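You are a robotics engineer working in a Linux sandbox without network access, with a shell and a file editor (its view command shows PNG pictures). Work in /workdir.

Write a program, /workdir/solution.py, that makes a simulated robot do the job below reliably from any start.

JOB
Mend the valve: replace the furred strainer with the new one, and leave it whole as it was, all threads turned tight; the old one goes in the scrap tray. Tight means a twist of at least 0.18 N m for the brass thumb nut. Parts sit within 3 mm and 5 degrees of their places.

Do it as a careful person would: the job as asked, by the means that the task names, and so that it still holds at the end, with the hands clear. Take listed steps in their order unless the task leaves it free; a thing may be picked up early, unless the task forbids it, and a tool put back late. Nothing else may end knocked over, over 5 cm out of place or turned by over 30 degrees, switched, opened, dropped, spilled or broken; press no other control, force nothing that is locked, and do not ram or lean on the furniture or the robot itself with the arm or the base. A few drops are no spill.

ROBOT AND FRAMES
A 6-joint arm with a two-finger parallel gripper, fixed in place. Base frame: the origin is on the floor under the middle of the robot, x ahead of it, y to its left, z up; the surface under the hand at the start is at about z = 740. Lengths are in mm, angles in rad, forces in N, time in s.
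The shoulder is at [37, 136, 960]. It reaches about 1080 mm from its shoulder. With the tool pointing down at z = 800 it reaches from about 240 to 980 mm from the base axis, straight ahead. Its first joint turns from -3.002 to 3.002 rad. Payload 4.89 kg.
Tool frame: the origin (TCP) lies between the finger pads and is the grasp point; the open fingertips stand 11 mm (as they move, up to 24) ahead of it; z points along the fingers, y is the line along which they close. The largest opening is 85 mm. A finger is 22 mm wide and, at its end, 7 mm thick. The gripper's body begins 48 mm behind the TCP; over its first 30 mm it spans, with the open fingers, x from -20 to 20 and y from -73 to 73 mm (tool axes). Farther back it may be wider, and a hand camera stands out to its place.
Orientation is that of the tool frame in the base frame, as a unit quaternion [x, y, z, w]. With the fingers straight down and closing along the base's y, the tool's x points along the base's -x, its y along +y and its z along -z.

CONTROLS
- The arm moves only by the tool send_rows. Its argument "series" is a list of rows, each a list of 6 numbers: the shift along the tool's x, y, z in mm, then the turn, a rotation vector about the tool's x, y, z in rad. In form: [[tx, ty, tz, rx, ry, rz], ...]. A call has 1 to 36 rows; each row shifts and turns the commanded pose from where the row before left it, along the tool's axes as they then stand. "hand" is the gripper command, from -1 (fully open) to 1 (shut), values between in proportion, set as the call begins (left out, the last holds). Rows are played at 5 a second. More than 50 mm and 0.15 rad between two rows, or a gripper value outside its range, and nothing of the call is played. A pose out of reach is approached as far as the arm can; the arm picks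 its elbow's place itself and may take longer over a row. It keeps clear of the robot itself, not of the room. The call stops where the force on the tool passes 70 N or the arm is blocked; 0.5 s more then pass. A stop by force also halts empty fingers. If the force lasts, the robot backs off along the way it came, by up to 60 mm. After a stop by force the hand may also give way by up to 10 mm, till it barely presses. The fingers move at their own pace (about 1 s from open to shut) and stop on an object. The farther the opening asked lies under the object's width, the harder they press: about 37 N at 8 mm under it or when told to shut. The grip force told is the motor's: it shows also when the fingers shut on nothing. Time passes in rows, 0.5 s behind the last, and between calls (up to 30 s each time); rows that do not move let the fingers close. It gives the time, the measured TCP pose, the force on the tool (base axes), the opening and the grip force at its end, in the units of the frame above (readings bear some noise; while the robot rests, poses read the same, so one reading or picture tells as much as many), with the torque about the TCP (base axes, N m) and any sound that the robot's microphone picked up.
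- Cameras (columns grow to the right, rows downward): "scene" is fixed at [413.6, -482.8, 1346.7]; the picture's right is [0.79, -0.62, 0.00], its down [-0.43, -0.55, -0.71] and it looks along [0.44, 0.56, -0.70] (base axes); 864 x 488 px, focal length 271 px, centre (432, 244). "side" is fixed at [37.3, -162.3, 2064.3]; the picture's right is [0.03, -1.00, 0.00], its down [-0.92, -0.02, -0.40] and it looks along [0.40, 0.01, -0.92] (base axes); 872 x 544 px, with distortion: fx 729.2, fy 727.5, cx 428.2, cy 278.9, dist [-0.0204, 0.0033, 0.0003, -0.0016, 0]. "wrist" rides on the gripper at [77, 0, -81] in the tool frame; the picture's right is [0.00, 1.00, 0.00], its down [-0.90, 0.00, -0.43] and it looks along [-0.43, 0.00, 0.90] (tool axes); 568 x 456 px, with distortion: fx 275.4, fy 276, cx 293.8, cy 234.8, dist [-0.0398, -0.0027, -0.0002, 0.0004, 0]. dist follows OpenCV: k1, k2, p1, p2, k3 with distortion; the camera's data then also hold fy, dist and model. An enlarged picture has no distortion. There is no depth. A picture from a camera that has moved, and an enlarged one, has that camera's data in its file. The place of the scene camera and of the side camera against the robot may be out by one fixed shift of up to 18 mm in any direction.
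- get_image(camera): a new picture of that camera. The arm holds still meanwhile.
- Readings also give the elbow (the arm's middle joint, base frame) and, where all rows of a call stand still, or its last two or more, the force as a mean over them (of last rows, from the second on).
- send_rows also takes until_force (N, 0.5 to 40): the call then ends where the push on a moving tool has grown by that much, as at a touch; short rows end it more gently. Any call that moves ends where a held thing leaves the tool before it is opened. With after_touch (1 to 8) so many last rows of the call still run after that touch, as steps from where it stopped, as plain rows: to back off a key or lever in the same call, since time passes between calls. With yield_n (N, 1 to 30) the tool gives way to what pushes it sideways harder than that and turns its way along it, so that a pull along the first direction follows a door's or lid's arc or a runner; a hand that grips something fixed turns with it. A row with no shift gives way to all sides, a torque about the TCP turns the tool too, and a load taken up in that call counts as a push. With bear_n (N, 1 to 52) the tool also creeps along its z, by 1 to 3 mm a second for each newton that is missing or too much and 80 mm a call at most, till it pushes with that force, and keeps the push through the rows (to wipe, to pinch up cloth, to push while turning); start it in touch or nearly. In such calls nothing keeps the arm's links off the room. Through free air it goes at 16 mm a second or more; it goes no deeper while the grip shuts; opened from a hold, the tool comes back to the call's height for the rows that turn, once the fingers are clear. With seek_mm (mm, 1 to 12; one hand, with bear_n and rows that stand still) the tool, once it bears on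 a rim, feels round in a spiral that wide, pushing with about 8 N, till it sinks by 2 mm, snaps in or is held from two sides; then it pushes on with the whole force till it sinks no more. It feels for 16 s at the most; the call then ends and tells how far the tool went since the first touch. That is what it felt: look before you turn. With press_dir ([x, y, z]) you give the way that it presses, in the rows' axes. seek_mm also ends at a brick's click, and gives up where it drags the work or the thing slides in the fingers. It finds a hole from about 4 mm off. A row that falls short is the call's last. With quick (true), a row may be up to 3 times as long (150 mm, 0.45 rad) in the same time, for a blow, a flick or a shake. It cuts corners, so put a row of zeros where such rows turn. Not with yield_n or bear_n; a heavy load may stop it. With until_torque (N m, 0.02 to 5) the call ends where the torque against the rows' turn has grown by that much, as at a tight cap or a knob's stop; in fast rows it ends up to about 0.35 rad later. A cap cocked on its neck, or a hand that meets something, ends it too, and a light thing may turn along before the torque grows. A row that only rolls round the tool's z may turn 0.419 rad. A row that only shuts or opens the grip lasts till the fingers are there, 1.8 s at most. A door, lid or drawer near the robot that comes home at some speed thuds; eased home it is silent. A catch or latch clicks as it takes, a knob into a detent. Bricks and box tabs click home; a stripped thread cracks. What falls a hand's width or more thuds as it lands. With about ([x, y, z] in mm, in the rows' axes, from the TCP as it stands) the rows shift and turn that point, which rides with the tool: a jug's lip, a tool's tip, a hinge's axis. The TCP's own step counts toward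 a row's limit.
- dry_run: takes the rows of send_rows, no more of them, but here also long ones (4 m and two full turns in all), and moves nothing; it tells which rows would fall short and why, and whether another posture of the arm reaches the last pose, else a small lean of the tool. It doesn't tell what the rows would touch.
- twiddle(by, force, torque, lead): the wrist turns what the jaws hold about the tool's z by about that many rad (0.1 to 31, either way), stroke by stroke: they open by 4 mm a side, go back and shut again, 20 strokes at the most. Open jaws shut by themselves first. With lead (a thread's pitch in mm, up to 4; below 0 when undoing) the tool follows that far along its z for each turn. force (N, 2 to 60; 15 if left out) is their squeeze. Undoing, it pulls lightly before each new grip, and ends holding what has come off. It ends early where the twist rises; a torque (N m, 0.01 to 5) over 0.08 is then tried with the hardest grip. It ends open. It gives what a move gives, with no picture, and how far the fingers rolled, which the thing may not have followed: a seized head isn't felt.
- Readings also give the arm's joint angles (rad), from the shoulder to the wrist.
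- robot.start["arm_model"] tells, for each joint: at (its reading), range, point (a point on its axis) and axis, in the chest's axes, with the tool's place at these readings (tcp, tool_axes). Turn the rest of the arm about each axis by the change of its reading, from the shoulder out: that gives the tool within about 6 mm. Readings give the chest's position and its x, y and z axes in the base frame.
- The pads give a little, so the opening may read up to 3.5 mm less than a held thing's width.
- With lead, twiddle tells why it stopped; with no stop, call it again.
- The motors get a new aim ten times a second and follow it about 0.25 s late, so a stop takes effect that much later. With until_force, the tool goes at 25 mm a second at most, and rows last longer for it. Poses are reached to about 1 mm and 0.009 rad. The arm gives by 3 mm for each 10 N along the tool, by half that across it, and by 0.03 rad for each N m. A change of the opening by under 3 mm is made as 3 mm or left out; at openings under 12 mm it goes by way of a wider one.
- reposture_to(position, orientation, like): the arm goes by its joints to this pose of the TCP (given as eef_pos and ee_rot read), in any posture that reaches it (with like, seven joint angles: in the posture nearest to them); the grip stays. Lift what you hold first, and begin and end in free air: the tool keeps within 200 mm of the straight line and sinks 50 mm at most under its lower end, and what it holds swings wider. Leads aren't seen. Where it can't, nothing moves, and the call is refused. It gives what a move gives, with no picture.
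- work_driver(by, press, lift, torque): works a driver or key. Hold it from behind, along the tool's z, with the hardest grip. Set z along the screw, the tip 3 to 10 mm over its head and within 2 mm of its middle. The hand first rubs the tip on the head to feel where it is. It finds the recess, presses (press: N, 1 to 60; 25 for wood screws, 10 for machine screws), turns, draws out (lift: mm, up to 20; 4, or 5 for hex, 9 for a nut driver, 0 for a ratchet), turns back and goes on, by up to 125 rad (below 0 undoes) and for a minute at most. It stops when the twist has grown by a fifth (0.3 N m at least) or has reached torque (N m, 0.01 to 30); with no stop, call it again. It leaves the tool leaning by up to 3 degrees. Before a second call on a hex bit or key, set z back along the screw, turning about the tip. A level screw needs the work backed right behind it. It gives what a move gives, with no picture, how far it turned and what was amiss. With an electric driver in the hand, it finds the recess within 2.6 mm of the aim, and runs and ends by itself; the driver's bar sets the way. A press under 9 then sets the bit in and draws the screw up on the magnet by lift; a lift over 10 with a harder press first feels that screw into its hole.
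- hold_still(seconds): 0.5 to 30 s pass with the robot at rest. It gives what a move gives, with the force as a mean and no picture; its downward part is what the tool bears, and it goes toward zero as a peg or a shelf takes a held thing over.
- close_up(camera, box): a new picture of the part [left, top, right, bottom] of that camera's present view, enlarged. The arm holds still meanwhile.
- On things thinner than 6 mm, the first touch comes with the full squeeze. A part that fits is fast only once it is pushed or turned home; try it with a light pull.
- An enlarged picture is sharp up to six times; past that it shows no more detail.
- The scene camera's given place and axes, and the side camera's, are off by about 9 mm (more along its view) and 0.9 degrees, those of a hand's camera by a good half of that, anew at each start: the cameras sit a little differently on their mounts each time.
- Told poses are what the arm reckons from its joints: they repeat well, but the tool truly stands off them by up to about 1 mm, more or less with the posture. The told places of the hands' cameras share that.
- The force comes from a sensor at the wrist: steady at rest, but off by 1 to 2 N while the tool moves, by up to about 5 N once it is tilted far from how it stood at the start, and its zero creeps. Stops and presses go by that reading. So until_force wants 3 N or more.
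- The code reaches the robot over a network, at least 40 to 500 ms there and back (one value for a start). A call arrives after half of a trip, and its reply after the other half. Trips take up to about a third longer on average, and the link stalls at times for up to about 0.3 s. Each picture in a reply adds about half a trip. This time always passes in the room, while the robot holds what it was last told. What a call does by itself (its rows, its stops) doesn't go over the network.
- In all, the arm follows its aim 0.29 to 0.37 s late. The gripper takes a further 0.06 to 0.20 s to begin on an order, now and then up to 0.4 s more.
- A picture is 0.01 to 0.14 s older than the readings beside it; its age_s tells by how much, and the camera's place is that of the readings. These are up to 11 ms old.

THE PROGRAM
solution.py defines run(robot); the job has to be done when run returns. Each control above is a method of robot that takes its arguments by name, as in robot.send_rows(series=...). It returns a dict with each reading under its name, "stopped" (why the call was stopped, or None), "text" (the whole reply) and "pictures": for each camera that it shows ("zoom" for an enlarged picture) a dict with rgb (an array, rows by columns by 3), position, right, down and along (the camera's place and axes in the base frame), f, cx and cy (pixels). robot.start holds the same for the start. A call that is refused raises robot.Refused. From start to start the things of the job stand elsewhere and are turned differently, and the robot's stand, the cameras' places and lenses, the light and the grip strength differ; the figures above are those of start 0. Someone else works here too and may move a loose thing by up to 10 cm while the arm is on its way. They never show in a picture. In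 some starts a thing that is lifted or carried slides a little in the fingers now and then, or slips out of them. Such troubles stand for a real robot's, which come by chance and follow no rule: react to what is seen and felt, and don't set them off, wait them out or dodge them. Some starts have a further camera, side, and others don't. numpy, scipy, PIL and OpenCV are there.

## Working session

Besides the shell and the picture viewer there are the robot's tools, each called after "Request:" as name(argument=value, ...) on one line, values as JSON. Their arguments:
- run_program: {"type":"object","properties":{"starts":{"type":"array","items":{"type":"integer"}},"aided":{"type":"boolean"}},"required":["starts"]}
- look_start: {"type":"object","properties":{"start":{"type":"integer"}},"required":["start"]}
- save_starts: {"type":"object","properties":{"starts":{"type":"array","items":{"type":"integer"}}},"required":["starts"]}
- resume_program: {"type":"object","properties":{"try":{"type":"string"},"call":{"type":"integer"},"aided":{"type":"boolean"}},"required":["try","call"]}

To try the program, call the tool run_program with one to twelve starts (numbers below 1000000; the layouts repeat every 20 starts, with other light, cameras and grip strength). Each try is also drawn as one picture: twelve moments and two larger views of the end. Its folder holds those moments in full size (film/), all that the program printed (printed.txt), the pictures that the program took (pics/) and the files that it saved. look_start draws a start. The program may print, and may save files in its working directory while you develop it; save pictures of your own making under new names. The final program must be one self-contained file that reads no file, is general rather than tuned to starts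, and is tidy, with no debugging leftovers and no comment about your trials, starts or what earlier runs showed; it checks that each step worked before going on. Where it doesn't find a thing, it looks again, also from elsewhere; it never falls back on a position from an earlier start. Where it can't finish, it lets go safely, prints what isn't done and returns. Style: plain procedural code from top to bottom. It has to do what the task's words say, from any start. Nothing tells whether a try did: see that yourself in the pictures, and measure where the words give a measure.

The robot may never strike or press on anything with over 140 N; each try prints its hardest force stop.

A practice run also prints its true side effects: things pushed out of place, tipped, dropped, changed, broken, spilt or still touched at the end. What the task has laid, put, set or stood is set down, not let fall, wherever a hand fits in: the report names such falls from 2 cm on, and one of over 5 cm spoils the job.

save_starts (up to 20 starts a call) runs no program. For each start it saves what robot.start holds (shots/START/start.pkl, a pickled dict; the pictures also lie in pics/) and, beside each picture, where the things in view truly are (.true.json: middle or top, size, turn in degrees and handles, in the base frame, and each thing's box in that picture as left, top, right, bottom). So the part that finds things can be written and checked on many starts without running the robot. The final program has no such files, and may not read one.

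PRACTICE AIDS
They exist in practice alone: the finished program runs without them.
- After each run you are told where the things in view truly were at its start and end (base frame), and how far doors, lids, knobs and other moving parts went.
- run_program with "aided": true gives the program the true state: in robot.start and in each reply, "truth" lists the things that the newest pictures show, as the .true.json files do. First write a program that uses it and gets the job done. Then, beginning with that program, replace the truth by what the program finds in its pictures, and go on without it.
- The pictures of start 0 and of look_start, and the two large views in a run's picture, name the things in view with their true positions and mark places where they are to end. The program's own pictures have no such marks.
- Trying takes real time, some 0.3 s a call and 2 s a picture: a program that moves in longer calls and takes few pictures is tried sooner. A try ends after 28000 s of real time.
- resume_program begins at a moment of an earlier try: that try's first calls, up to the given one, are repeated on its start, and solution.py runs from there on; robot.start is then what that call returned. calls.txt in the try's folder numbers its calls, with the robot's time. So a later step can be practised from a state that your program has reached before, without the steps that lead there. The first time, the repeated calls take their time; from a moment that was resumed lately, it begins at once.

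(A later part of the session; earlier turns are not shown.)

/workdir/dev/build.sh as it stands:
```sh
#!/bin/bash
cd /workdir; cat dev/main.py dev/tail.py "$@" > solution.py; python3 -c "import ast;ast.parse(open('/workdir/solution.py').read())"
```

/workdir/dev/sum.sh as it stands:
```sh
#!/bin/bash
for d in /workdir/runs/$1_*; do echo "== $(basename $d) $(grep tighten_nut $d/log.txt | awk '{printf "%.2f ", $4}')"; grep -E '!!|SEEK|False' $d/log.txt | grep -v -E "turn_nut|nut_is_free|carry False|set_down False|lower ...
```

Request:
run_program(starts=[240,241,242,243,244,245,246,247,248,249,250,251], aided=true)

```text
start 240: the program ran to its end; ended at 700 s after 389 calls; force stops 0; side effects: none; picture: runs/035_start240/film.png
truly, at the start (base frame, mm): new strainer middle [416.0, 70.0, 749.0], turned 71.0 degrees; blue bumper ring middle [509.0, -90.0, 858.0], turned -90.0 degrees; spray face middle [509.0, -90.0, 876.0], turned -90.0 degrees; brass thumb nut middle [509.0, -90.0, 889.0], turned -90.0 degrees; scrap tray top [488.0, -362.0, 744.0], turned -65.0 degrees; scrap tray middle [488.0, -362.0, 752.0], turned -65.0 degrees
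truly, at the end (base frame, mm): new strainer middle [509.0, -90.0, 853.0], turned 71.0 degrees; blue bumper ring middle [509.0, -90.0, 858.0], turned -97.0 degrees; spray face middle [510.0, -90.0, 876.0], turned -70.0 degrees; brass thumb nut middle [509.0, -90.0, 889.0], turned 20.0 degrees; furred strainer middle [488.0, -365.0, 753.0], turned -68.0 degrees; scrap tray top [488.0, -362.0, 744.0], turned -65.0 degrees; scrap tray middle [488.0, -362.0, 752.0], turned -65.0 degrees; leaflet middle [864.0, -134.0, 873.0], turned -110.0 degrees
The valve is mended and its nut is tight; the furred strainer is in the scrap tray.

start 241: the program ran to its end; ended at 669 s after 375 calls; force stops 0; side effects: none; picture: runs/035_start241/film.png
truly, at the start (base frame, mm): new strainer middle [456.0, 163.0, 749.0], turned -52.0 degrees; blue bumper ring middle [559.0, 110.0, 858.0], turned -90.0 degrees; spray face middle [559.0, 110.0, 876.0], turned -90.0 degrees; brass thumb nut middle [559.0, 110.0, 889.0], turned -90.0 degrees; scrap tray top [694.0, -104.0, 744.0], turned -125.0 degrees
truly, at the end (base frame, mm): new strainer middle [559.0, 110.0, 853.0], turned -51.0 degrees; blue bumper ring middle [560.0, 110.0, 858.0], turned -109.0 degrees; spray face middle [559.0, 110.0, 876.0], turned -79.0 degrees; brass thumb nut middle [559.0, 110.0, 889.0], turned -33.0 degrees; furred strainer middle [696.0, -103.0, 753.0], turned -94.0 degrees; scrap tray top [694.0, -104.0, 744.0], turned -125.0 degrees; scrap tray middle [694.0, -104.0, 752.0], turned -125.0 degrees
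The valve is mended and its nut is tight; the furred strainer is in the scrap tray.

start 242: the program ran to its end; ended at 809 s after 424 calls; force stops 0; side effects: none; picture: runs/035_start242/film.png
truly, at the start (base frame, mm): new strainer middle [854.0, 79.0, 749.0], turned -37.0 degrees; blue bumper ring middle [709.0, 60.0, 858.0], turned -90.0 degrees; spray face middle [709.0, 60.0, 876.0], turned -90.0 degrees; brass thumb nut middle [709.0, 60.0, 889.0], turned -90.0 degrees; scrap tray top [617.0, -202.0, 744.0], turned -74.0 degrees
truly, at the end (base frame, mm): new strainer middle [709.0, 60.0, 853.0], turned -38.0 degrees; blue bumper ring middle [709.0, 60.0, 858.0], turned -125.0 degrees; spray face middle [709.0, 60.0, 876.0], turned -95.0 degrees; brass thumb nut middle [709.0, 60.0, 888.0], turned -89.0 degrees; furred strainer middle [618.0, -204.0, 753.0], turned -68.0 degrees; scrap tray top [617.0, -202.0, 744.0], turned -74.0 degrees; leaflet middle [1024.0, 150.0, 873.0], turned -89.0 degrees; scrap tray middle [617.0, -202.0, 752.0], turned -74.0 degrees
The valve is mended and its nut is tight; the furred strainer is in the scrap tray.

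start 243: the program ran to its end; ended at 753 s after 413 calls; force stops 0; side effects: none; picture: runs/035_start243/film.png
truly, at the start (base frame, mm): new strainer middle [537.0, -734.0, 749.0], turned 3.0 degrees; blue bumper ring middle [560.0, -659.0, 858.0], turned -180.0 degrees; spray face middle [560.0, -659.0, 876.0], turned -180.0 degrees; brass thumb nut middle [560.0, -659.0, 889.0], turned -180.0 degrees; scrap tray top [258.0, -696.0, 744.0], turned 162.0 degrees
truly, at the end (base frame, mm): new strainer middle [561.0, -659.0, 853.0], turned 0.0 degrees; blue bumper ring middle [561.0, -659.0, 858.0], turned 179.0 degrees; spray face middle [560.0, -659.0, 876.0], turned 170.0 degrees; brass thumb nut middle [560.0, -659.0, 889.0], turned -127.0 degrees; furred strainer middle [257.0, -698.0, 753.0], turned 158.0 degrees; scrap tray top [258.0, -696.0, 744.0], turned 162.0 degrees; leaflet middle [563.0, -875.0, 873.0], turned 180.0 degrees; scrap tray middle [258.0, -696.0, 752.0], turned 162.0 degrees
The valve is mended and its nut is tight; the furred strainer is in the scrap tray.

start 244: the program ran to its end; ended at 856 s after 376 calls; force stops 0; side effects: none; picture: runs/035_start244/film.png
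truly, at the start (base frame, mm): new strainer middle [688.0, 110.0, 749.0], turned -171.0 degrees; blue bumper ring middle [659.0, -40.0, 858.0], turned -90.0 degrees; spray face middle [659.0, -40.0, 876.0], turned -90.0 degrees; brass thumb nut middle [659.0, -40.0, 889.0], turned -90.0 degrees; scrap tray top [685.0, -222.0, 744.0], turned -111.0 degrees
truly, at the end (base frame, mm): new strainer middle [659.0, -40.0, 853.0], turned -170.0 degrees; blue bumper ring middle [659.0, -40.0, 858.0], turned -84.0 degrees; spray face middle [659.0, -40.0, 876.0], turned -101.0 degrees; brass thumb nut middle [659.0, -40.0, 889.0], turned -39.0 degrees; furred strainer middle [686.0, -224.0, 753.0], turned -104.0 degrees; scrap tray top [685.0, -222.0, 744.0], turned -111.0 degrees; scrap tray middle [685.0, -222.0, 752.0], turned -111.0 degrees; leaflet middle [914.0, -171.0, 873.0], turned -101.0 degrees
The valve is mended and its nut is tight; the furred strainer is in the scrap tray.

start 245: the program ran to its end; ended at 751 s after 393 calls; force stops 0; side effects: none; picture: runs/035_start245/film.png
truly, at the start (base frame, mm): new strainer middle [568.0, 179.0, 749.0], turned 135.0 degrees; blue bumper ring middle [659.0, 10.0, 858.0], turned -90.0 degrees; spray face middle [659.0, 10.0, 876.0], turned -90.0 degrees; brass thumb nut middle [659.0, 10.0, 889.0], turned -90.0 degrees; scrap tray top [667.0, -193.0, 744.0], turned -61.0 degrees
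truly, at the end (base frame, mm): new strainer middle [659.0, 10.0, 853.0], turned 136.0 degrees; blue bumper ring middle [660.0, 11.0, 858.0], turned -80.0 degrees; spray face middle [659.0, 11.0, 876.0], turned -95.0 degrees; brass thumb nut middle [659.0, 10.0, 889.0], turned 33.0 degrees; furred strainer middle [668.0, -195.0, 753.0], turned -106.0 degrees; scrap tray top [667.0, -193.0, 744.0], turned -61.0 degrees; scrap tray middle [667.0, -193.0, 752.0], turned -61.0 degrees; leaflet middle [953.0, 118.0, 873.0], turned -102.0 degrees
The valve is mended and its nut is tight; the furred strainer is in the scrap tray.

start 246: the program ran to its end; ended at 780 s after 374 calls; force stops 0; side effects: none; picture: runs/035_start246/film.png
truly, at the start (base frame, mm): new strainer middle [627.0, -135.0, 749.0], turned 71.0 degrees; blue bumper ring middle [509.0, 10.0, 858.0], turned -90.0 degrees; spray face middle [509.0, 10.0, 876.0], turned -90.0 degrees; brass thumb nut middle [509.0, 10.0, 889.0], turned -90.0 degrees; scrap tray top [476.0, -264.0, 744.0], turned -103.0 degrees; leaflet middle [824.0, 10.0, 873.0], turned -98.0 degrees
truly, at the end (base frame, mm): new strainer middle [509.0, 10.0, 853.0], turned 71.0 degrees; blue bumper ring middle [509.0, 11.0, 858.0], turned -107.0 degrees; spray face middle [509.0, 11.0, 876.0], turned -78.0 degrees; brass thumb nut middle [509.0, 10.0, 889.0], turned -31.0 degrees; furred strainer middle [477.0, -265.0, 753.0], turned -74.0 degrees; scrap tray top [476.0, -264.0, 744.0], turned -103.0 degrees; leaflet middle [824.0, 10.0, 873.0], turned -98.0 degrees; scrap tray middle [476.0, -264.0, 752.0], turned -103.0 degrees
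The valve is mended and its nut is tight; the furred strainer is in the scrap tray.

start 247: the program ran to its end; ended at 695 s after 377 calls; force stops 0; side effects: none; picture: runs/035_start247/film.png
truly, at the start (base frame, mm): new strainer middle [524.0, 68.0, 749.0], turned -110.0 degrees; blue bumper ring middle [509.0, -40.0, 858.0], turned -90.0 degrees; spray face middle [509.0, -40.0, 876.0], turned -90.0 degrees; brass thumb nut middle [509.0, -40.0, 889.0], turned -90.0 degrees; scrap tray top [505.0, -242.0, 744.0], turned -105.0 degrees; scrap tray middle [505.0, -242.0, 752.0], turned -105.0 degrees
truly, at the end (base frame, mm): new strainer middle [509.0, -40.0, 853.0], turned -109.0 degrees; blue bumper ring middle [510.0, -39.0, 858.0], turned -96.0 degrees; spray face middle [509.0, -39.0, 876.0], turned -111.0 degrees; brass thumb nut middle [509.0, -40.0, 889.0], turned -44.0 degrees; furred strainer middle [507.0, -244.0, 753.0], turned -110.0 degrees; scrap tray top [505.0, -242.0, 744.0], turned -105.0 degrees; scrap tray middle [505.0, -242.0, 752.0], turned -105.0 degrees; leaflet middle [832.0, 0.0, 873.0], turned -79.0 degrees
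The valve is mended and its nut is tight; the furred strainer is in the scrap tray.

start 248: the program ran to its end; ended at 695 s after 374 calls; force stops 0; side effects: none; picture: runs/035_start248/film.png
truly, at the start (base frame, mm): new strainer middle [692.0, 236.0, 749.0], turned 90.0 degrees; blue bumper ring middle [659.0, 110.0, 858.0], turned -90.0 degrees; spray face middle [659.0, 110.0, 876.0], turned -90.0 degrees; brass thumb nut middle [659.0, 110.0, 889.0], turned -90.0 degrees; scrap tray top [789.0, -116.0, 744.0], turned -90.0 degrees; blue wash jet middle [654.0, -505.0, 757.0], turned -90.0 degrees
truly, at the end (base frame, mm): new strainer middle [659.0, 110.0, 853.0], turned 90.0 degrees; blue bumper ring middle [660.0, 111.0, 858.0], turned -96.0 degrees; spray face middle [659.0, 110.0, 876.0], turned -74.0 degrees; brass thumb nut middle [659.0, 110.0, 889.0], turned 4.0 degrees; furred strainer middle [790.0, -117.0, 753.0], turned -94.0 degrees; scrap tray top [789.0, -116.0, 744.0], turned -90.0 degrees; leaflet middle [929.0, 218.0, 873.0], turned -83.0 degrees; scrap tray middle [789.0, -116.0, 752.0], turned -90.0 degrees
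The valve is mended and its nut is tight; the furred strainer is in the scrap tray.

start 249: the program ran to its end; ended at 859 s after 412 calls; force stops 0; side effects: none; picture: runs/035_start249/film.png
truly, at the start (base frame, mm): new strainer middle [720.0, 182.0, 749.0], turned 12.0 degrees; blue bumper ring middle [709.0, 60.0, 858.0], turned -90.0 degrees; spray face middle [709.0, 60.0, 876.0], turned -90.0 degrees; brass thumb nut middle [709.0, 60.0, 889.0], turned -90.0 degrees; scrap tray top [741.0, -207.0, 744.0], turned -79.0 degrees
truly, at the end (base frame, mm): new strainer middle [709.0, 60.0, 853.0], turned 12.0 degrees; blue bumper ring middle [709.0, 60.0, 858.0], turned -91.0 degrees; spray face middle [709.0, 61.0, 876.0], turned -79.0 degrees; brass thumb nut middle [709.0, 60.0, 889.0], turned -74.0 degrees; furred strainer middle [744.0, -208.0, 753.0], turned -109.0 degrees; scrap tray top [741.0, -207.0, 744.0], turned -79.0 degrees; leaflet middle [920.0, 102.0, 873.0], turned -85.0 degrees; scrap tray middle [741.0, -207.0, 752.0], turned -79.0 degrees
The valve is mended and its nut is tight; the furred strainer is in the scrap tray.

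start 250: the program ran to its end; ended at 734 s after 375 calls; force stops 0; side effects: none; picture: runs/035_start250/film.png
truly, at the start (base frame, mm): new strainer middle [699.0, -24.0, 749.0], turned 47.0 degrees; blue bumper ring middle [559.0, 10.0, 858.0], turned -90.0 degrees; spray face middle [559.0, 10.0, 876.0], turned -90.0 degrees; brass thumb nut middle [559.0, 10.0, 889.0], turned -90.0 degrees; scrap tray top [639.0, -162.0, 744.0], turned -80.0 degrees
truly, at the end (base frame, mm): new strainer middle [559.0, 10.0, 853.0], turned 48.0 degrees; blue bumper ring middle [559.0, 11.0, 858.0], turned -113.0 degrees; spray face middle [559.0, 11.0, 876.0], turned -81.0 degrees; brass thumb nut middle [559.0, 10.0, 889.0], turned -29.0 degrees; furred strainer middle [641.0, -163.0, 753.0], turned -103.0 degrees; scrap tray top [639.0, -162.0, 744.0], turned -80.0 degrees; scrap tray middle [639.0, -162.0, 752.0], turned -80.0 degrees; leaflet middle [887.0, -67.0, 873.0], turned -102.0 degrees
The valve is mended and its nut is tight; the furred strainer is in the scrap tray.

start 251: the program ran to its end; ended at 731 s after 375 calls; force stops 0; side effects: none; picture: runs/035_start251/film.png
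truly, at the start (base frame, mm): new strainer middle [554.0, 261.0, 749.0], turned 134.0 degrees; blue bumper ring middle [609.0, 60.0, 858.0], turned -90.0 degrees; spray face middle [609.0, 60.0, 876.0], turned -90.0 degrees; brass thumb nut middle [609.0, 60.0, 889.0], turned -90.0 degrees; scrap tray top [668.0, -115.0, 744.0], turned -97.0 degrees
truly, at the end (base frame, mm): new strainer middle [609.0, 60.0, 853.0], turned 134.0 degrees; blue bumper ring middle [609.0, 61.0, 858.0], turned -86.0 degrees; spray face middle [608.0, 60.0, 876.0], turned -84.0 degrees; brass thumb nut middle [609.0, 60.0, 889.0], turned -52.0 degrees; furred strainer middle [668.0, -115.0, 753.0], turned -103.0 degrees; scrap tray top [668.0, -115.0, 744.0], turned -97.0 degrees; scrap tray middle [668.0, -115.0, 752.0], turned -97.0 degrees; leaflet middle [955.0, 59.0, 873.0], turned -97.0 degrees
The valve is mended and its nut is tight; the furred strainer is in the scrap tray.
```

```bash
cd /workdir && dev/sum.sh 035
```

```text
== 035_start240 0.30 
[222 t=389] pick flow disc False None 40.5 0.1 truth [400, -192, 744] tilt 0 
== 035_start241 0.29 
== 035_start242 0.29 
[144 t=268]    !!  row 16: DROP None [596.3, 191.5, 798.9] [0.3, 0.2, -0.6] 49.1
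[248 t=470]    !!  row 5: DROP None [650, 134.9, 865.1] [-0.1, 0.3, -0.5] 49.1
== 035_start243 0.28 
[158 t=266]    !!  row 21: DROP None [383.5, -571.4, 778.8] [-0.5, 0.2, 0.9] 26.0
[199 t=344] pick new strainer False None 52.1 0.1 truth [471, -747, 749] tilt 0 
== 035_start244 0.30 
== 035_start245 0.30 
[238 t=441] pick bumper ring False None 71.4 0.0 truth [777, 2, 754] tilt 0 
[301 t=562]    !! send_rows {'bear_n': 12, 'seek_mm': 4} stopped in row 10: it sank and bears again, or is held from two sides; the commanded pose is 
[301 t=562]    SEEK stopped in row 10: it sank and bears again, or is held from two sides; the commanded pose is now the measured one [657.4, 10, 910.
== 035_start246 0.30 
== 035_start247 0.31 
[204 t=366]    !! send_rows {'bear_n': 12, 'seek_mm': 4} stopped in row 10: it sank and bears again, or is held from two sides; the commanded pose is 
[204 t=366]    SEEK stopped in row 10: it sank and bears again, or is held from two sides; the commanded pose is now the measured one [509.4, -40.2, 8
== 035_start248 0.30 
[115 t=200]    !!  row 14: DROP None [638.7, 1.6, 801.9] [0.3, 0.1, 0.1] 16.9
== 035_start249 0.33 
[282 t=582]    !!  row 9: DROP thud [705, -13.6, 907.6] [-0.3, 0.1, -0.3] 16.7
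== 035_start250 0.30 
== 035_start251 0.32 
```

```bash
cd /workdir && grep -B9 -A8 SEEK runs/035_start245/log.txt | cut -c1-260; echo; grep -B9 -A4 SEEK runs/035_start247/log.txt | cut -c1-260; echo; grep -h "lower_onto_stud" runs/035_*/log.txt | awk '{print $4,$5,$6,$(NF-7)}' | sort | uniq -c
```

```text
[282 t=530] put_on spray face cpu=0.7
[288 t=539] fit_part    thumb nut [711.56 180.62 746.62] [0. 0. 1.] 0.21 cpu=0.0
[288 t=539] measure thumb nut True [711.63 181.66 747.25] truth [711.0, 181.0, 747.0] tilt 0 cpu=0.1
[289 t=539] plan_grip thumb nut 0.0 0.0 cpu=0.6
[293 t=547] fit_pose    hover thumb nut [-0.25 -0.04  0.  ] 0.17 truth [711.0, 181.0, 747.0] tilt 0 cpu=0.0
[297 t=554] pick thumb nut True [-0.28 -0.   18.48] 26.9 33.0 truth [711.0, 181.0, 748.0] tilt 0 cpu=0.6
[299 t=560] carry True [660.5, 8.9, 925.6] 0.25 cpu=0.0
[300 t=562] feel_down 916.6 [0.5, 0.4, -0.7] cpu=0.0
[301 t=562]    !! send_rows {'bear_n': 12, 'seek_mm': 4} stopped in row 10: it sank and bears again, or is held from two sides; the commanded pose is now the measured one None [657.4, 10.0, 910.9] [-0.4, -0.1, -0.4] 26.1
[301 t=562]    SEEK stopped in row 10: it sank and bears again, or is held from two sides; the commanded pose is now the measured one [657.4, 10.0, 910.9] ['the tool went since the first touch: [-2.4, -0.1, -1.1]', 'stopped in row 10: it sank and bears again, 
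[301 t=574] lower_onto_stud thumb nut True [657.4  10.  910.9] -2.2 truth [659.0, 10.0, 895.0] tilt 0 cpu=0.0
[303 t=583] turn_nut 4.0 [0.13, -0.03, 0.04] [7.8, 3.1, -1.9] [659.6, 10.8, 910.3] False cpu=0.0
[304 t=584] nut_is_free False [3.0, 2.8, -1.4] [659.5, 10.7, 910.3] cpu=0.0
[311 t=598] turn_nut 4.0 [-0.05, 0.04, 0.03] [-1.0, 4.0, 0.0] [659.3, 10.5, 911.0] False cpu=0.0
[318 t=614] turn_nut 4.0 [-0.08, -0.06, 0.01] [-2.8, 2.0, -0.5] [658.8, 10.1, 910.9] False cpu=0.0
[325 t=630] turn_nut 3.99 [-0.04, -0.01, 0.05] [-1.8, 1.6, -0.3] [659.3, 10.5, 909.5] False cpu=0.0
[332 t=644] turn_nut 4.0 [-0.04, 0.05, 0.03] [-2.2, 1.8, 0.3] [659.0, 10.3, 909.3] False cpu=0.0
[339 t=659] turn_nut 3.99 [-0.05, 0.01, 0.04] [-2.4, 1.7, -0.3] [659.2, 10.2, 908.8] False cpu=0.0

[191 t=342] fit_part    new strainer [524.63  68.72 748.56] [0. 0. 1.] 0.28 cpu=0.0
[191 t=342] fit_part    new strainer [647.15  13.43 748.28] [0. 0. 1.] 7.65 cpu=0.9
[191 t=342] measure new strainer True [524.61  68.97 749.15] truth [524.0, 68.0, 749.0] tilt 0 cpu=1.6
[192 t=342] plan_grip new strainer -0.9 0.0 cpu=0.6
[196 t=350] fit_pose    hover new strainer [-0.12  0.1   0.  ] 0.09 truth [524.0, 68.0, 749.0] tilt 0 cpu=0.0
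[200 t=357] pick new strainer True [ 0.23 -0.   19.24] 38.9 36.8 truth [525.0, 69.0, 749.0] tilt 0 cpu=0.6
[202 t=362] carry True [511.4, -39.9, 927.4] -0.69 cpu=0.0
[203 t=366] feel_down 905.2 [-1.0, 0.5, -0.2] cpu=0.0
[204 t=366]    !! send_rows {'bear_n': 12, 'seek_mm': 4} stopped in row 10: it sank and bears again, or is held from two sides; the commanded pose is now the measured one None [509.4, -40.2, 871.8] [0.3, 0.4, 1.4] 38.9
[204 t=366]    SEEK stopped in row 10: it sank and bears again, or is held from two sides; the commanded pose is now the measured one [509.4, -40.2, 871.8] ['the tool went since the first touch: [-0.7, -0.3, -33.5]', 'stopped in row 10: it sank and bears again
[204 t=370] lower_onto_stud new strainer True [509.4 -40.2 871.8] -0.6 truth [509.0, -40.0, 853.0] tilt 0 cpu=0.0
[206 t=373] put_on new strainer cpu=2.3
[212 t=383] fit_part    flow disc [598.15 170.24 744.16] [0. 0. 1.] 0.19 cpu=0.0
[212 t=383] measure flow disc True [597.63 168.64 744.66] truth [597.0, 170.0, 744.0] tilt 0 cpu=0.1

      1 bumper ring False None
      3 bumper ring True -0.1
      1 bumper ring True -0.2
      1 bumper ring True -0.4
      2 bumper ring True -0.5
      1 bumper ring True -0.7
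      1 bumper ring True -0.8
      1 bumper ring True -1.0
      1 bumper ring True -1.6
      1 bumper ring True 0.2
      1 flow disc True -0.0
      1 flow disc True -0.2
      1 flow disc True -0.3
      2 flow disc True -0.4
      1 flow disc True -0.5
      1 flow disc True -0.7
      2 flow disc True -0.9
      1 flow disc True -2.3
      1 flow disc True 0.2
      1 flow disc True 0.3
      1 new strainer True -0.2
      1 new strainer True -0.4
      2 new strainer True -0.5
      3 new strainer True -0.6
      1 new strainer True -0.9
      1 new strainer True -1.0
      2 new strainer True -1.3
      1 new strainer True 0.2
      1 spray face True -0.0
      2 spray face True -0.1
      1 spray face True -0.5
      1 spray face True -0.6
      1 spray face True -1.0
      1 spray face True -1.1
      1 spray face True 0.0
      1 spray face True 0.2
      1 spray face True 0.3
      1 spray face True 0.5
      1 spray face True 0.7
      1 thumb nut False None
      1 thumb nut True -0.2
      1 thumb nut True -0.4
      2 thumb nut True -0.6
      2 thumb nut True -0.9
      1 thumb nut True -1.0
      1 thumb nut True -1.3
      1 thumb nut True -1.6
      1 thumb nut True -1.7
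      1 thumb nut True -2.2
      1 thumb nut True 0.3
```

```bash
cd /workdir && python3 - <<'EOF'
import re,glob,numpy as np
np.set_printoptions(precision=1,suppress=True,linewidth=200)
A=[]
for f in sorted(glob.glob('runs/035_*/log.txt')+glob.glob('runs/024_*/log.txt')):
    L=open(f).read().split('\n'); row=[]
    for i,l in enumerate(L):
        if 'solve_mount' in l: v=np.array(re.findall(r'\[(.*?)\]',l)[3].split(),float)
        if ' carry True' in l: c=np.array(eval(re.findall(r'\[(.*?)\]',l)[1]))
        if 'lower_onto_stud' in l and 'True' in l:
            e=np.array(re.findall(r'\[(.*?)\]',l)[1].split(),float); row.append(((c-v)[:2],(e-v)[:2])); A.append(row[-1])
    print(f[5:17],*[f'{a}{b}' for a,b in row])
A=np.array(A); print(np.percentile(np.linalg.norm(A,axis=2),[50,90,99],axis=0))
EOF
```

```text
024_start107 [ 0.3 -0.8][-0.2 -1.1] [-0.2  0.6][ 0.1 -0.1] [ 0.1 -0.8][-0.1 -0.8] [-0.2  0.8][-0.4  0.5] [0.9 0.2][0.9 0.4]
024_start108 [ 1.  -0.3][ 1.2 -0.2] [-1.1  0.9][-0.6  0.2] [0.2 1. ][0.7 1.3] [-0.2  1. ][0.  0.5] [ 0.2 -0.7][ 0.5 -0.4]
024_start109 [-1.3 -0.2][-0.5 -0.2] [-1.6  1.2][-1.2  0.8] [-0.5  1. ][-0.3  1.1] [-1.1 -0.8][ 0.2 -0.8] [-0.1 -0.9][ 0.1 -0.7]
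024_start110 [-0.2  0.4][-0.   0.2] [ 0.6 -1. ][ 0.3 -0.8] [ 1.  -1.5][ 0.5 -1.3] [-0.5  0.3][-0.7  0.4] [1.4 1.3][ 1.1 -0.4]
024_start111 [-0.3 -0.3][-0.1 -0.2] [-0.1 -0.1][ 0.3 -0.1] [ 0.6 -1.5][-0.2 -0.7] [-0.6  0.5][-0.2  0.5] [ 1.  -0.1][0.4 0.3]
024_start112 [1.4 0.2][0.8 0.3] [-0.6  1.1][-0.4  1. ] [ 1.8 -1. ][ 1.6 -0.8] [ 1.6 -0.3][1.2 0.2] [ 0.8 -0.3][0.3 0.5]
024_start113 [-0.4 -0.3][-0.1 -0.3] [ 1.  -0.4][ 0.5 -0.5] [1.2 0.6][1.5 0.1] [0.1 0.2][-0.1 -0.1] [-0.4 -0.5][-0.6 -0.6]
024_start114 [-0.4  0.8][0.3 0.2] [-0.9  0.4][-0.3  0.2] [-0.1 -0.3][ 0.6 -0.2] [ 0.  -0.3][0.3 0.1] [-0.5  0.1][-0.8  0. ]
024_start115 [0.6 0.1][ 0.8 -0.4] [ 0.  -0.1][ 0.5 -0.2] [ 0.2 -0.5][ 0.2 -0.8] [0.1 0.8][ 0.5 -0. ] [ 0.6 -0.9][ 0.5 -0.5]
024_start116 [-0.2  0. ][-0.7  0. ] [-0.5 -0.5][ 0.2 -0.5] [ 0.  -0.4][ 0.3 -0.2] [-0.1 -0.9][-0.1 -0.5] [0.3 0. ][0.3 0.2]
024_start117 [ 0.7 -0.2][ 0.4 -0. ] [1.2 0.4][0.8 0.3] [-0.4  0.6][-0.3 -0.4] [0.1 0.4][0.4 0.2] [ 0.2 -0.4][0.6 0.6]
024_start118 [ 0.6 -0.1][0.4 0.5] [ 0.1 -0.2][1.  0.3] [1.5 0.4][ 1.6 -0.4] [ 0.4 -0.1][0.4 0.2] [0.4 0.5][0.2 0.2]
035_start240 [-0.1  0.6][0.5 0.6] [-0.4  0. ][0.1 0. ] [0.7 0.5][0.7 0.3] [ 2.2 -0.2][0.7 0.4] [-0.3  0.8][-0.5  0.7]
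035_start241 [ 0.1 -0.9][ 0.1 -0.6] [ 0.4 -0.2][ 0.1 -0.7] [ 0.4 -0.8][ 0.3 -0.6] [-0.7  0.6][0.1 0.3] [ 0.1 -0.5][ 0. -0.]
035_start242 [-1.2  1.2][-0.2  0.2] [0.3 0.4][0.1 0.4] [0.6 0.1][ 0.3 -0. ] [-0.6  0.4][-0.4  0.3] [-0.7 -0.7][-0.5 -0.5]
035_start243 [ 1.2 -0.7][ 0.6 -0.5] [-0.9  0.4][-0.5 -0.4] [0.6 0. ][ 0.6 -0.5] [ 0.2 -0.4][ 0.4 -0.4] [ 1.2 -1.7][ 0.3 -0.9]
035_start244 [0.5 0.1][ 1.  -0.1] [0.4 0. ][ 0.3 -0.2] [ 0.6 -0.8][ 0.1 -0.4] [ 0.4 -0.7][0. 0.] [0.3 0.2][ 0.  -0.1]
035_start245 [-0.1  0.6][-0.4  0.5] [0.6 0.1][-0.  -0.2] [0.7 0.8][1.1 0.8] [-0.   0.4][-0.1  0.3] [ 0.9 -0.8][-2.2  0.3]
035_start246 [ 0.4 -0.8][ 0.6 -0.4] [-0.2 -0.2][ 0.5 -0.3] [0.1 0.3][0.6 0.3] [-0.7  0. ][-0.2 -0.3] [0.2 1. ][ 1.2 -0.4]
035_start247 [ 1.8 -0.5][-0.2 -0.8] [-0.5 -0. ][ 0.3 -0.3] [0.2 0.5][0.3 0.4] [1.5 0.3][1.4 0.1] [-0.3  1. ][-0.1 -0.8]
035_start248 [ 0.8 -0.6][0.6 0. ] [-0.5  1.3][0.  0.8] [0.6 1.1][0.9 1. ] [ 0.1 -0.6][ 0.4 -0.4] [ 0.7 -1.4][ 0.6 -0.3]
035_start249 [ 0.4 -0.2][ 0.  -0.3] [0.8 0.3][0.6 0.2] [ 0.1 -1. ][ 0.5 -0.7] [0.1 0.6][0.2 0.3] [-1.  -0.6][-0.9 -0.2]
035_start250 [ 0.  -0.2][-0.4  0.1] [-0.1 -0.3][ 0.4 -0.4] [-0.7 -0.1][-0.2 -0. ] [ 0.2 -0.4][ 0.9 -0.6] [-1.   0.8][ 0.  -0.8]
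035_start251 [ 0.4 -1.1][ 0.7 -0.9] [-0.7  0.5][ 0.4 -0.6] [-0.2  0.3][0.1 0.4] [-0.9 -0.8][-0.1 -0.7] [-0.6 -0.6][ 0.5 -0.3]
[[0.8 0.7]
 [1.5 1.2]
 [2.  1.8]]
```

```bash
cd /workdir && sed -i 's/^SEED = 1; .*/SEED = 2; P_DROP = 0.35; KINDS = ["tray", "tray", "valve", "valve", "part", "card", "stud"]/' dev/stress.py && dev/build.sh dev/stress.py
```

```text
(no output)
```

Request:
run_program(starts=[252,253,254,255,256,257,258,259,260,261,262,263], aided=true)

```text
start 252: the program ran to its end; ended at 779 s after 440 calls; force stops 0; side effects: none; picture: runs/036_start252/film.png
truly, at the start (base frame, mm): new strainer middle [699.0, 250.0, 749.0], turned -18.0 degrees; blue bumper ring middle [609.0, 60.0, 858.0], turned -90.0 degrees; spray face middle [609.0, 60.0, 876.0], turned -90.0 degrees; brass thumb nut middle [609.0, 60.0, 889.0], turned -90.0 degrees; scrap tray top [499.0, -135.0, 744.0], turned -120.0 degrees; scrap tray middle [499.0, -135.0, 752.0], turned -120.0 degrees
truly, at the end (base frame, mm): new strainer middle [609.0, 61.0, 853.0], turned -18.0 degrees; blue bumper ring middle [609.0, 61.0, 858.0], turned 84.0 degrees; spray face middle [610.0, 61.0, 876.0], turned -102.0 degrees; brass thumb nut middle [609.0, 60.0, 889.0], turned -32.0 degrees; furred strainer middle [499.0, -135.0, 753.0], turned -114.0 degrees; scrap tray top [499.0, -135.0, 744.0], turned -120.0 degrees; leaflet middle [885.0, 147.0, 873.0], turned -101.0 degrees; scrap tray middle [499.0, -135.0, 752.0], turned -120.0 degrees
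The valve is mended and its nut is tight; the furred strainer is in the scrap tray.

start 253: the program ran to its end; ended at 760 s after 423 calls; force stops 0; side effects: none; picture: runs/036_start253/film.png
truly, at the start (base frame, mm): new strainer middle [510.0, -155.0, 749.0], turned -54.0 degrees; blue bumper ring middle [559.0, -40.0, 858.0], turned -90.0 degrees; spray face middle [559.0, -40.0, 876.0], turned -90.0 degrees; brass thumb nut middle [559.0, -40.0, 889.0], turned -90.0 degrees; scrap tray top [579.0, -269.0, 744.0], turned -95.0 degrees; scrap tray middle [579.0, -269.0, 752.0], turned -95.0 degrees
truly, at the end (base frame, mm): new strainer middle [560.0, -40.0, 853.0], turned -51.0 degrees; blue bumper ring middle [561.0, -41.0, 858.0], turned -107.0 degrees; spray face middle [558.0, -40.0, 876.0], turned -78.0 degrees; brass thumb nut middle [559.0, -40.0, 888.0], turned -49.0 degrees; furred strainer middle [581.0, -270.0, 753.0], turned -109.0 degrees; scrap tray top [579.0, -269.0, 744.0], turned -95.0 degrees; leaflet middle [793.0, -31.0, 873.0], turned -88.0 degrees; scrap tray middle [579.0, -269.0, 752.0], turned -95.0 degrees
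The valve is mended and its nut is tight; the furred strainer is in the scrap tray.

start 254: the program ran to its end; ended at 828 s after 459 calls; force stops 0; side effects: none; picture: runs/036_start254/film.png
truly, at the start (base frame, mm): new strainer middle [697.0, 123.0, 749.0], turned -34.0 degrees; blue bumper ring middle [659.0, 10.0, 858.0], turned -90.0 degrees; spray face middle [659.0, 10.0, 876.0], turned -90.0 degrees; brass thumb nut middle [659.0, 10.0, 889.0], turned -90.0 degrees; scrap tray top [733.0, -159.0, 744.0], turned -68.0 degrees
truly, at the end (base frame, mm): new strainer middle [659.0, 10.0, 853.0], turned -33.0 degrees; blue bumper ring middle [660.0, 9.0, 858.0], turned -83.0 degrees; spray face middle [659.0, 10.0, 876.0], turned -109.0 degrees; brass thumb nut middle [659.0, 10.0, 889.0], turned -139.0 degrees; furred strainer middle [735.0, -161.0, 753.0], turned -98.0 degrees; scrap tray top [733.0, -159.0, 744.0], turned -68.0 degrees; scrap tray middle [733.0, -159.0, 752.0], turned -68.0 degrees; leaflet middle [992.0, 22.0, 873.0], turned -97.0 degrees
The valve is mended and its nut is tight; the furred strainer is in the scrap tray.

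start 255: the program ran to its end; ended at 1081 s after 653 calls; force stops 0; side effects: none; picture: runs/036_start255/film.png
truly, at the start (base frame, mm): new strainer middle [394.0, 36.0, 749.0], turned 45.0 degrees; blue bumper ring middle [509.0, 60.0, 858.0], turned -90.0 degrees; spray face middle [509.0, 60.0, 876.0], turned -90.0 degrees; brass thumb nut middle [509.0, 60.0, 889.0], turned -90.0 degrees; scrap tray top [522.0, -124.0, 744.0], turned -92.0 degrees; scrap tray middle [522.0, -124.0, 752.0], turned -92.0 degrees; leaflet middle [764.0, 132.0, 873.0], turned -104.0 degrees
truly, at the end (base frame, mm): new strainer middle [509.0, 60.0, 853.0], turned 46.0 degrees; blue bumper ring middle [509.0, 61.0, 858.0], turned -107.0 degrees; spray face middle [508.0, 60.0, 876.0], turned -5.0 degrees; brass thumb nut middle [509.0, 60.0, 889.0], turned 124.0 degrees; furred strainer middle [523.0, -126.0, 753.0], turned -109.0 degrees; scrap tray top [522.0, -124.0, 744.0], turned -92.0 degrees; leaflet middle [764.0, 132.0, 873.0], turned -104.0 degrees; scrap tray middle [522.0, -124.0, 752.0], turned -92.0 degrees
The valve is mended and its nut is tight; the furred strainer is in the scrap tray.

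start 256: the program ran to its end; ended at 1076 s after 549 calls; force stops 0; side effects: none; picture: runs/036_start256/film.png
truly, at the start (base frame, mm): new strainer middle [559.0, 55.0, 749.0], turned -116.0 degrees; blue bumper ring middle [659.0, 10.0, 858.0], turned -90.0 degrees; spray face middle [659.0, 10.0, 876.0], turned -90.0 degrees; brass thumb nut middle [659.0, 10.0, 889.0], turned -90.0 degrees; scrap tray top [625.0, -224.0, 744.0], turned -92.0 degrees
truly, at the end (base frame, mm): new strainer middle [659.0, 10.0, 853.0], turned -125.0 degrees; blue bumper ring middle [659.0, 11.0, 858.0], turned -115.0 degrees; spray face middle [659.0, 9.0, 876.0], turned -35.0 degrees; brass thumb nut middle [659.0, 10.0, 889.0], turned -46.0 degrees; furred strainer middle [623.0, -237.0, 753.0], turned -107.0 degrees; scrap tray top [622.0, -235.0, 744.0], turned -97.0 degrees; leaflet middle [964.0, 122.0, 873.0], turned -71.0 degrees; scrap tray middle [622.0, -235.0, 752.0], turned -97.0 degrees
The valve is mended and its nut is tight; the furred strainer is in the scrap tray.

start 257: the program ran to its end; ended at 958 s after 476 calls; force stops 0; side effects: none; picture: runs/036_start257/film.png
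truly, at the start (base frame, mm): new strainer middle [630.0, 137.0, 749.0], turned -46.0 degrees; blue bumper ring middle [659.0, 10.0, 858.0], turned -90.0 degrees; spray face middle [659.0, 10.0, 876.0], turned -90.0 degrees; brass thumb nut middle [659.0, 10.0, 889.0], turned -90.0 degrees; scrap tray top [542.0, -230.0, 744.0], turned -121.0 degrees
truly, at the end (base frame, mm): new strainer middle [659.0, 9.0, 853.0], turned -50.0 degrees; blue bumper ring middle [658.0, 9.0, 858.0], turned -87.0 degrees; spray face middle [659.0, 10.0, 876.0], turned -5.0 degrees; brass thumb nut middle [659.0, 10.0, 889.0], turned -58.0 degrees; furred strainer middle [542.0, -232.0, 753.0], turned -69.0 degrees; scrap tray top [542.0, -230.0, 744.0], turned -121.0 degrees; leaflet middle [905.0, 68.0, 873.0], turned -82.0 degrees; scrap tray middle [542.0, -230.0, 752.0], turned -121.0 degrees
The valve is mended and its nut is tight; the furred strainer is in the scrap tray.

start 258: the program ran to its end; ended at 896 s after 483 calls; force stops 0; side effects: none; picture: runs/036_start258/film.png
truly, at the start (base frame, mm): new strainer middle [507.0, 188.0, 749.0], turned 65.0 degrees; blue bumper ring middle [609.0, 60.0, 858.0], turned -90.0 degrees; spray face middle [609.0, 60.0, 876.0], turned -90.0 degrees; brass thumb nut middle [609.0, 60.0, 889.0], turned -90.0 degrees; scrap tray top [559.0, -128.0, 744.0], turned -80.0 degrees; scrap tray middle [559.0, -128.0, 752.0], turned -80.0 degrees; leaflet middle [828.0, 125.0, 873.0], turned -95.0 degrees
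truly, at the end (base frame, mm): new strainer middle [609.0, 60.0, 853.0], turned -116.0 degrees; blue bumper ring middle [608.0, 59.0, 858.0], turned -111.0 degrees; spray face middle [609.0, 61.0, 876.0], turned -90.0 degrees; brass thumb nut middle [609.0, 60.0, 889.0], turned -43.0 degrees; furred strainer middle [559.0, -130.0, 753.0], turned -109.0 degrees; scrap tray top [559.0, -128.0, 744.0], turned -80.0 degrees; leaflet middle [828.0, 125.0, 873.0], turned -95.0 degrees; scrap tray middle [559.0, -128.0, 752.0], turned -80.0 degrees
The valve is mended and its nut is tight; the furred strainer is in the scrap tray.

start 259: the program ran to its end; ended at 1153 s after 531 calls; force stops 0; side effects: none; picture: runs/036_start259/film.png
truly, at the start (base frame, mm): new strainer middle [585.0, 193.0, 749.0], turned -164.0 degrees; blue bumper ring middle [559.0, 60.0, 858.0], turned -90.0 degrees; spray face middle [559.0, 60.0, 876.0], turned -90.0 degrees; brass thumb nut middle [559.0, 60.0, 889.0], turned -90.0 degrees; scrap tray top [461.0, -189.0, 744.0], turned -64.0 degrees; leaflet middle [749.0, 34.0, 873.0], turned -90.0 degrees
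truly, at the end (base frame, mm): new strainer middle [559.0, 59.0, 853.0], turned -165.0 degrees; blue bumper ring middle [559.0, 60.0, 858.0], turned 178.0 degrees; spray face middle [559.0, 61.0, 876.0], turned -100.0 degrees; brass thumb nut middle [559.0, 60.0, 889.0], turned -67.0 degrees; furred strainer middle [462.0, -190.0, 753.0], turned -74.0 degrees; scrap tray top [461.0, -189.0, 744.0], turned -64.0 degrees; leaflet middle [749.0, 34.0, 873.0], turned -90.0 degrees; scrap tray middle [461.0, -189.0, 752.0], turned -64.0 degrees
The valve is mended and its nut is tight; the furred strainer is in the scrap tray.

start 260: the program ran to its end; ended at 886 s after 473 calls; force stops 0; side effects: none; picture: runs/036_start260/film.png
truly, at the start (base frame, mm): new strainer middle [416.0, 70.0, 749.0], turned 71.0 degrees; blue bumper ring middle [509.0, -90.0, 858.0], turned -90.0 degrees; spray face middle [509.0, -90.0, 876.0], turned -90.0 degrees; brass thumb nut middle [509.0, -90.0, 889.0], turned -90.0 degrees; scrap tray top [488.0, -362.0, 744.0], turned -65.0 degrees; scrap tray middle [488.0, -362.0, 752.0], turned -65.0 degrees
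truly, at the end (base frame, mm): new strainer middle [509.0, -89.0, 853.0], turned 63.0 degrees; blue bumper ring middle [509.0, -88.0, 858.0], turned -90.0 degrees; spray face middle [509.0, -89.0, 876.0], turned -16.0 degrees; brass thumb nut middle [509.0, -90.0, 889.0], turned -144.0 degrees; furred strainer middle [488.0, -365.0, 753.0], turned -68.0 degrees; scrap tray top [488.0, -362.0, 744.0], turned -65.0 degrees; scrap tray middle [488.0, -362.0, 752.0], turned -65.0 degrees; leaflet middle [864.0, -134.0, 873.0], turned -110.0 degrees
The valve is mended and its nut is tight; the furred strainer is in the scrap tray.

start 261: the program ran to its end; ended at 1222 s after 671 calls; force stops 0; side effects: none; picture: runs/036_start261/film.png
truly, at the start (base frame, mm): new strainer middle [456.0, 163.0, 749.0], turned -52.0 degrees; blue bumper ring middle [559.0, 110.0, 858.0], turned -90.0 degrees; spray face middle [559.0, 110.0, 876.0], turned -90.0 degrees; brass thumb nut middle [559.0, 110.0, 889.0], turned -90.0 degrees; scrap tray top [694.0, -103.0, 744.0], turned -125.0 degrees
truly, at the end (base frame, mm): new strainer middle [559.0, 110.0, 853.0], turned -67.0 degrees; blue bumper ring middle [559.0, 110.0, 858.0], turned -46.0 degrees; spray face middle [560.0, 110.0, 876.0], turned -73.0 degrees; brass thumb nut middle [559.0, 110.0, 888.0], turned -176.0 degrees; furred strainer middle [683.0, -96.0, 753.0], turned -107.0 degrees; scrap tray top [696.0, -100.0, 744.0], turned -125.0 degrees; scrap tray middle [696.0, -100.0, 752.0], turned -125.0 degrees
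The valve is mended and its nut is tight; the furred strainer is in the scrap tray.

start 262: the program ran to its end; ended at 1061 s after 533 calls; force stops 0; side effects: none; picture: runs/036_start262/film.png
truly, at the start (base frame, mm): new strainer middle [854.0, 79.0, 749.0], turned -37.0 degrees; blue bumper ring middle [709.0, 60.0, 858.0], turned -90.0 degrees; spray face middle [709.0, 60.0, 876.0], turned -90.0 degrees; brass thumb nut middle [709.0, 60.0, 889.0], turned -90.0 degrees; scrap tray top [617.0, -202.0, 744.0], turned -74.0 degrees
truly, at the end (base frame, mm): new strainer middle [709.0, 60.0, 853.0], turned -38.0 degrees; blue bumper ring middle [709.0, 59.0, 858.0], turned 29.0 degrees; spray face middle [709.0, 60.0, 876.0], turned -82.0 degrees; brass thumb nut middle [709.0, 60.0, 889.0], turned -32.0 degrees; furred strainer middle [617.0, -203.0, 753.0], turned -69.0 degrees; scrap tray top [617.0, -202.0, 744.0], turned -74.0 degrees; leaflet middle [1024.0, 150.0, 873.0], turned -89.0 degrees; scrap tray middle [617.0, -202.0, 752.0], turned -74.0 degrees
The valve is mended and its nut is tight; the furred strainer is in the scrap tray.

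start 263: the program ran to its end; ended at 332 s after 229 calls; force stops 0; side effects: none; picture: runs/036_start263/film.png
truly, at the start (base frame, mm): new strainer middle [537.0, -734.0, 749.0], turned 3.0 degrees; blue bumper ring middle [560.0, -659.0, 858.0], turned -180.0 degrees; spray face middle [560.0, -659.0, 876.0], turned -180.0 degrees; brass thumb nut middle [560.0, -659.0, 889.0], turned -180.0 degrees; scrap tray top [258.0, -696.0, 744.0], turned 162.0 degrees; scrap tray middle [258.0, -696.0, 752.0], turned 162.0 degrees; blue wash jet middle [-55.0, -654.0, 757.0], turned -180.0 degrees; blue wash jet middle [-55.0, -704.0, 757.0], turned -180.0 degrees; orange wash jet middle [-105.0, -654.0, 757.0], turned -180.0 degrees; orange wash jet middle [-55.0, -754.0, 757.0], turned -180.0 degrees; black end plug middle [-105.0, -704.0, 756.0], turned -180.0 degrees; jet board middle [-80.0, -729.0, 747.0], turned -180.0 degrees
truly, at the end (base frame, mm): new strainer middle [509.0, -727.0, 749.0], turned -6.0 degrees; flow disc middle [560.0, -659.0, 866.0], turned 180.0 degrees; blue bumper ring middle [752.0, -698.0, 754.0], turned -123.0 degrees; spray face middle [512.0, -541.0, 745.0], turned 163.0 degrees; brass thumb nut middle [611.0, -512.0, 747.0], turned 30.0 degrees; furred strainer middle [560.0, -659.0, 853.0], turned -180.0 degrees; scrap tray top [258.0, -696.0, 744.0], turned 162.0 degrees; leaflet middle [563.0, -875.0, 873.0], turned 180.0 degrees
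Stopped: the bumper ring was not found. Not done: take off the bumper ring, take off the flow disc, scrap the furred strainer, put on the new strainer, put on the flow disc, put on the bumper ring, put on the spray face, tighten the thumb nut.
```

```bash
cd /workdir && dev/sum.sh 036
```

```text
== 036_start252 0.28 
[176 t=300]    !! STRESS valve furred strainer [668.  69.] 144 -0.0
[271 t=472]    !! STRESS part bumper ring [547. 248.] 65 -0.12
== 036_start253 0.32 
[227 t=403]    !! STRESS tray flow disc [ 581. -271.] 62 -0.23
== 036_start254 0.28 
[117 t=198]    !! STRESS stud thumb nut [663.  10.] 189 0.0
[123 t=207] measure thumb nut False [662.9    9.6  749.64] truth [670, 9, 893] tilt 54 
[181 t=319]    !! STRESS card flow disc [856. -16.] 81 -0.0
[202 t=357]    !! STRESS part furred strainer [ 555. -131.] 61 -0.0
[346 t=618] pick thumb nut False None 39.2 0.1 truth [577, 237, 747] tilt 0 
== 036_start255 0.34 
[132 t=237]    !! STRESS card spray face [588.  43.] 144 -0.0
[150 t=276]    !! STRESS tray bumper ring [ 548. -122.] 66 -0.0
[173 t=311]    !! STRESS tray bumper ring [ 525. -121.] 62 -0.0
[209 t=376]    !! STRESS tray flow disc [ 529. -176.] 61 -0.0
[236 t=416]    !! STRESS tray flow disc [571. -91.] 61 0.0
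[406 t=752]    !!  row 7: DROP None [512.6, 180.3, 871.5] [0.3, 0.3, 0.2] 16.8
[422 t=780]    !!  row 5: DROP None [509.4, 205.4, 821.5] [-0.4, 0.3, -0.1] 16.4
[540 t=866]    !!  row 10: DROP None [391.2, 287.8, 785.2] [-1.6, 1, -0.8] 15.2
== 036_start256 0.30 
[129 t=236]    !!  row 4: DROP None [658.2, 9.1, 930.9] [-0.9, -0.4, 0.2] 41.6
[151 t=280]    !! STRESS valve spray face [596.  34.] 164 0.0
[184 t=347]    !! STRESS valve bumper ring [688. -66.] 140 0.0
[222 t=423]    !! STRESS stud furred strainer [659.   9.] 191 0.0
[228 t=432] measure furred strainer False [659.2    9.9  749.34] truth [659, 10, 853] tilt 0 
[311 t=603]    !! STRESS valve flow disc [718.  33.] 136 -0.0
[355 t=684]    !! STRESS valve flow disc [722.  18.] 135 0.0
== 036_start257 0.29 
[247 t=494]    !! STRESS stud bumper ring [657.   9.] 194 0.0
[265 t=527]    !!  row 5: DROP None [660.8, 10, 932.6] [0.2, -0.1, 0.8] 48.7
[303 t=606]    !! STRESS card spray face [767.  23.] 127 0.0
[322 t=644]    !! STRESS tray spray face [ 549. -304.] 66 -0.08
== 036_start258 0.34 
[203 t=372]    !! STRESS tray new strainer [ 542. -188.] 65 -0.0
[308 t=575] pick bumper ring False None 71.2 0.0 truth [583, 358, 754] tilt 0 
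[350 t=648]    !!  row 5: DROP None [493.3, -1.6, 795.6] [0, 0.2, 1.1] 39.6
== 036_start259 0.28 
[132 t=271]    !! STRESS part spray face [569. -69.] 96 -0.33
[180 t=380]    !! STRESS tray flow disc [ 387. -195.] 61 0.0
[257 t=552]    !! STRESS part flow disc [541. 333.] 69 0.4
[317 t=682]    !! STRESS valve bumper ring [578. -17.] 140 0.0
[402 t=869]    !! STRESS valve thumb nut [584.   4.] 167 -0.0
== 036_start260 0.32 
[243 t=449]    !! STRESS stud bumper ring [519. -89.] 193 0.0
[281 t=511]    !! STRESS card spray face [ 693. -159.] 54 -0.0
[341 t=629]    !! STRESS part thumb nut [ 478. -377.] 60 0.01
== 036_start261 0.35 
[116 t=191]    !!  row 19: DROP None [562.5, 272.7, 798.1] [0.2, 0.5, -0.8] 16.8
[138 t=234]    !! STRESS valve thumb nut [516.  69.] 176 -0.0
[144 t=242] measure thumb nut False [522.4   67.6  749.74] truth [295, -12, 747] tilt 180 
      +1 more
[205 t=356]    !! STRESS valve bumper ring [619. 156.] 140 0.0
[211 t=366] measure bumper ring False [619.4  155.7  749.74] truth [737, 263, 770] tilt 90 
      +1 more
[296 t=521]    !! STRESS valve new strainer [622. 146.] 138 -0.0
[334 t=596] pick flow disc False None 47.9 0.0 truth [741, 93, 745] tilt 1 
[357 t=635]    !! STRESS tray flow disc [758. -88.] 65 -0.37
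[371 t=658] pick flow disc False None 47.9 0.0 truth [729, -89, 748] tilt 0 
[385 t=684] pick flow disc False None 47.9 0.1 truth [729, -89, 748] tilt 0 
[490 t=880]    !! STRESS tray thumb nut [ 741. -116.] 63 -0.14
== 036_start262 0.28 
[131 t=252]    !! STRESS valve spray face [634.  33.] 131 0.0
[149 t=287]    !! STRESS card bumper ring [880.  64.] 62 -0.0
[183 t=353]    !! STRESS tray flow disc [ 650. -184.] 61 0.0
[276 t=540]    !! STRESS tray flow disc [ 638. -255.] 62 0.0
[319 t=626]    !! STRESS stud flow disc [702.  56.] 190 -0.0
== 036_start263 
[119 t=196] measure thumb nut False [ 559.9  -659.1   749.74] truth [558, -658, 896] tilt 22 
[152 t=248]    !! STRESS valve spray face [ 513. -604.] 132 0.0
[174 t=286]    !! STRESS part bumper ring [ 574. -717.] 181 -0.33
[180 t=296] measure bumper ring False [ 571.7  -712.6   749.74] truth [752, -698, 754] tilt 0 
      +7 more
```

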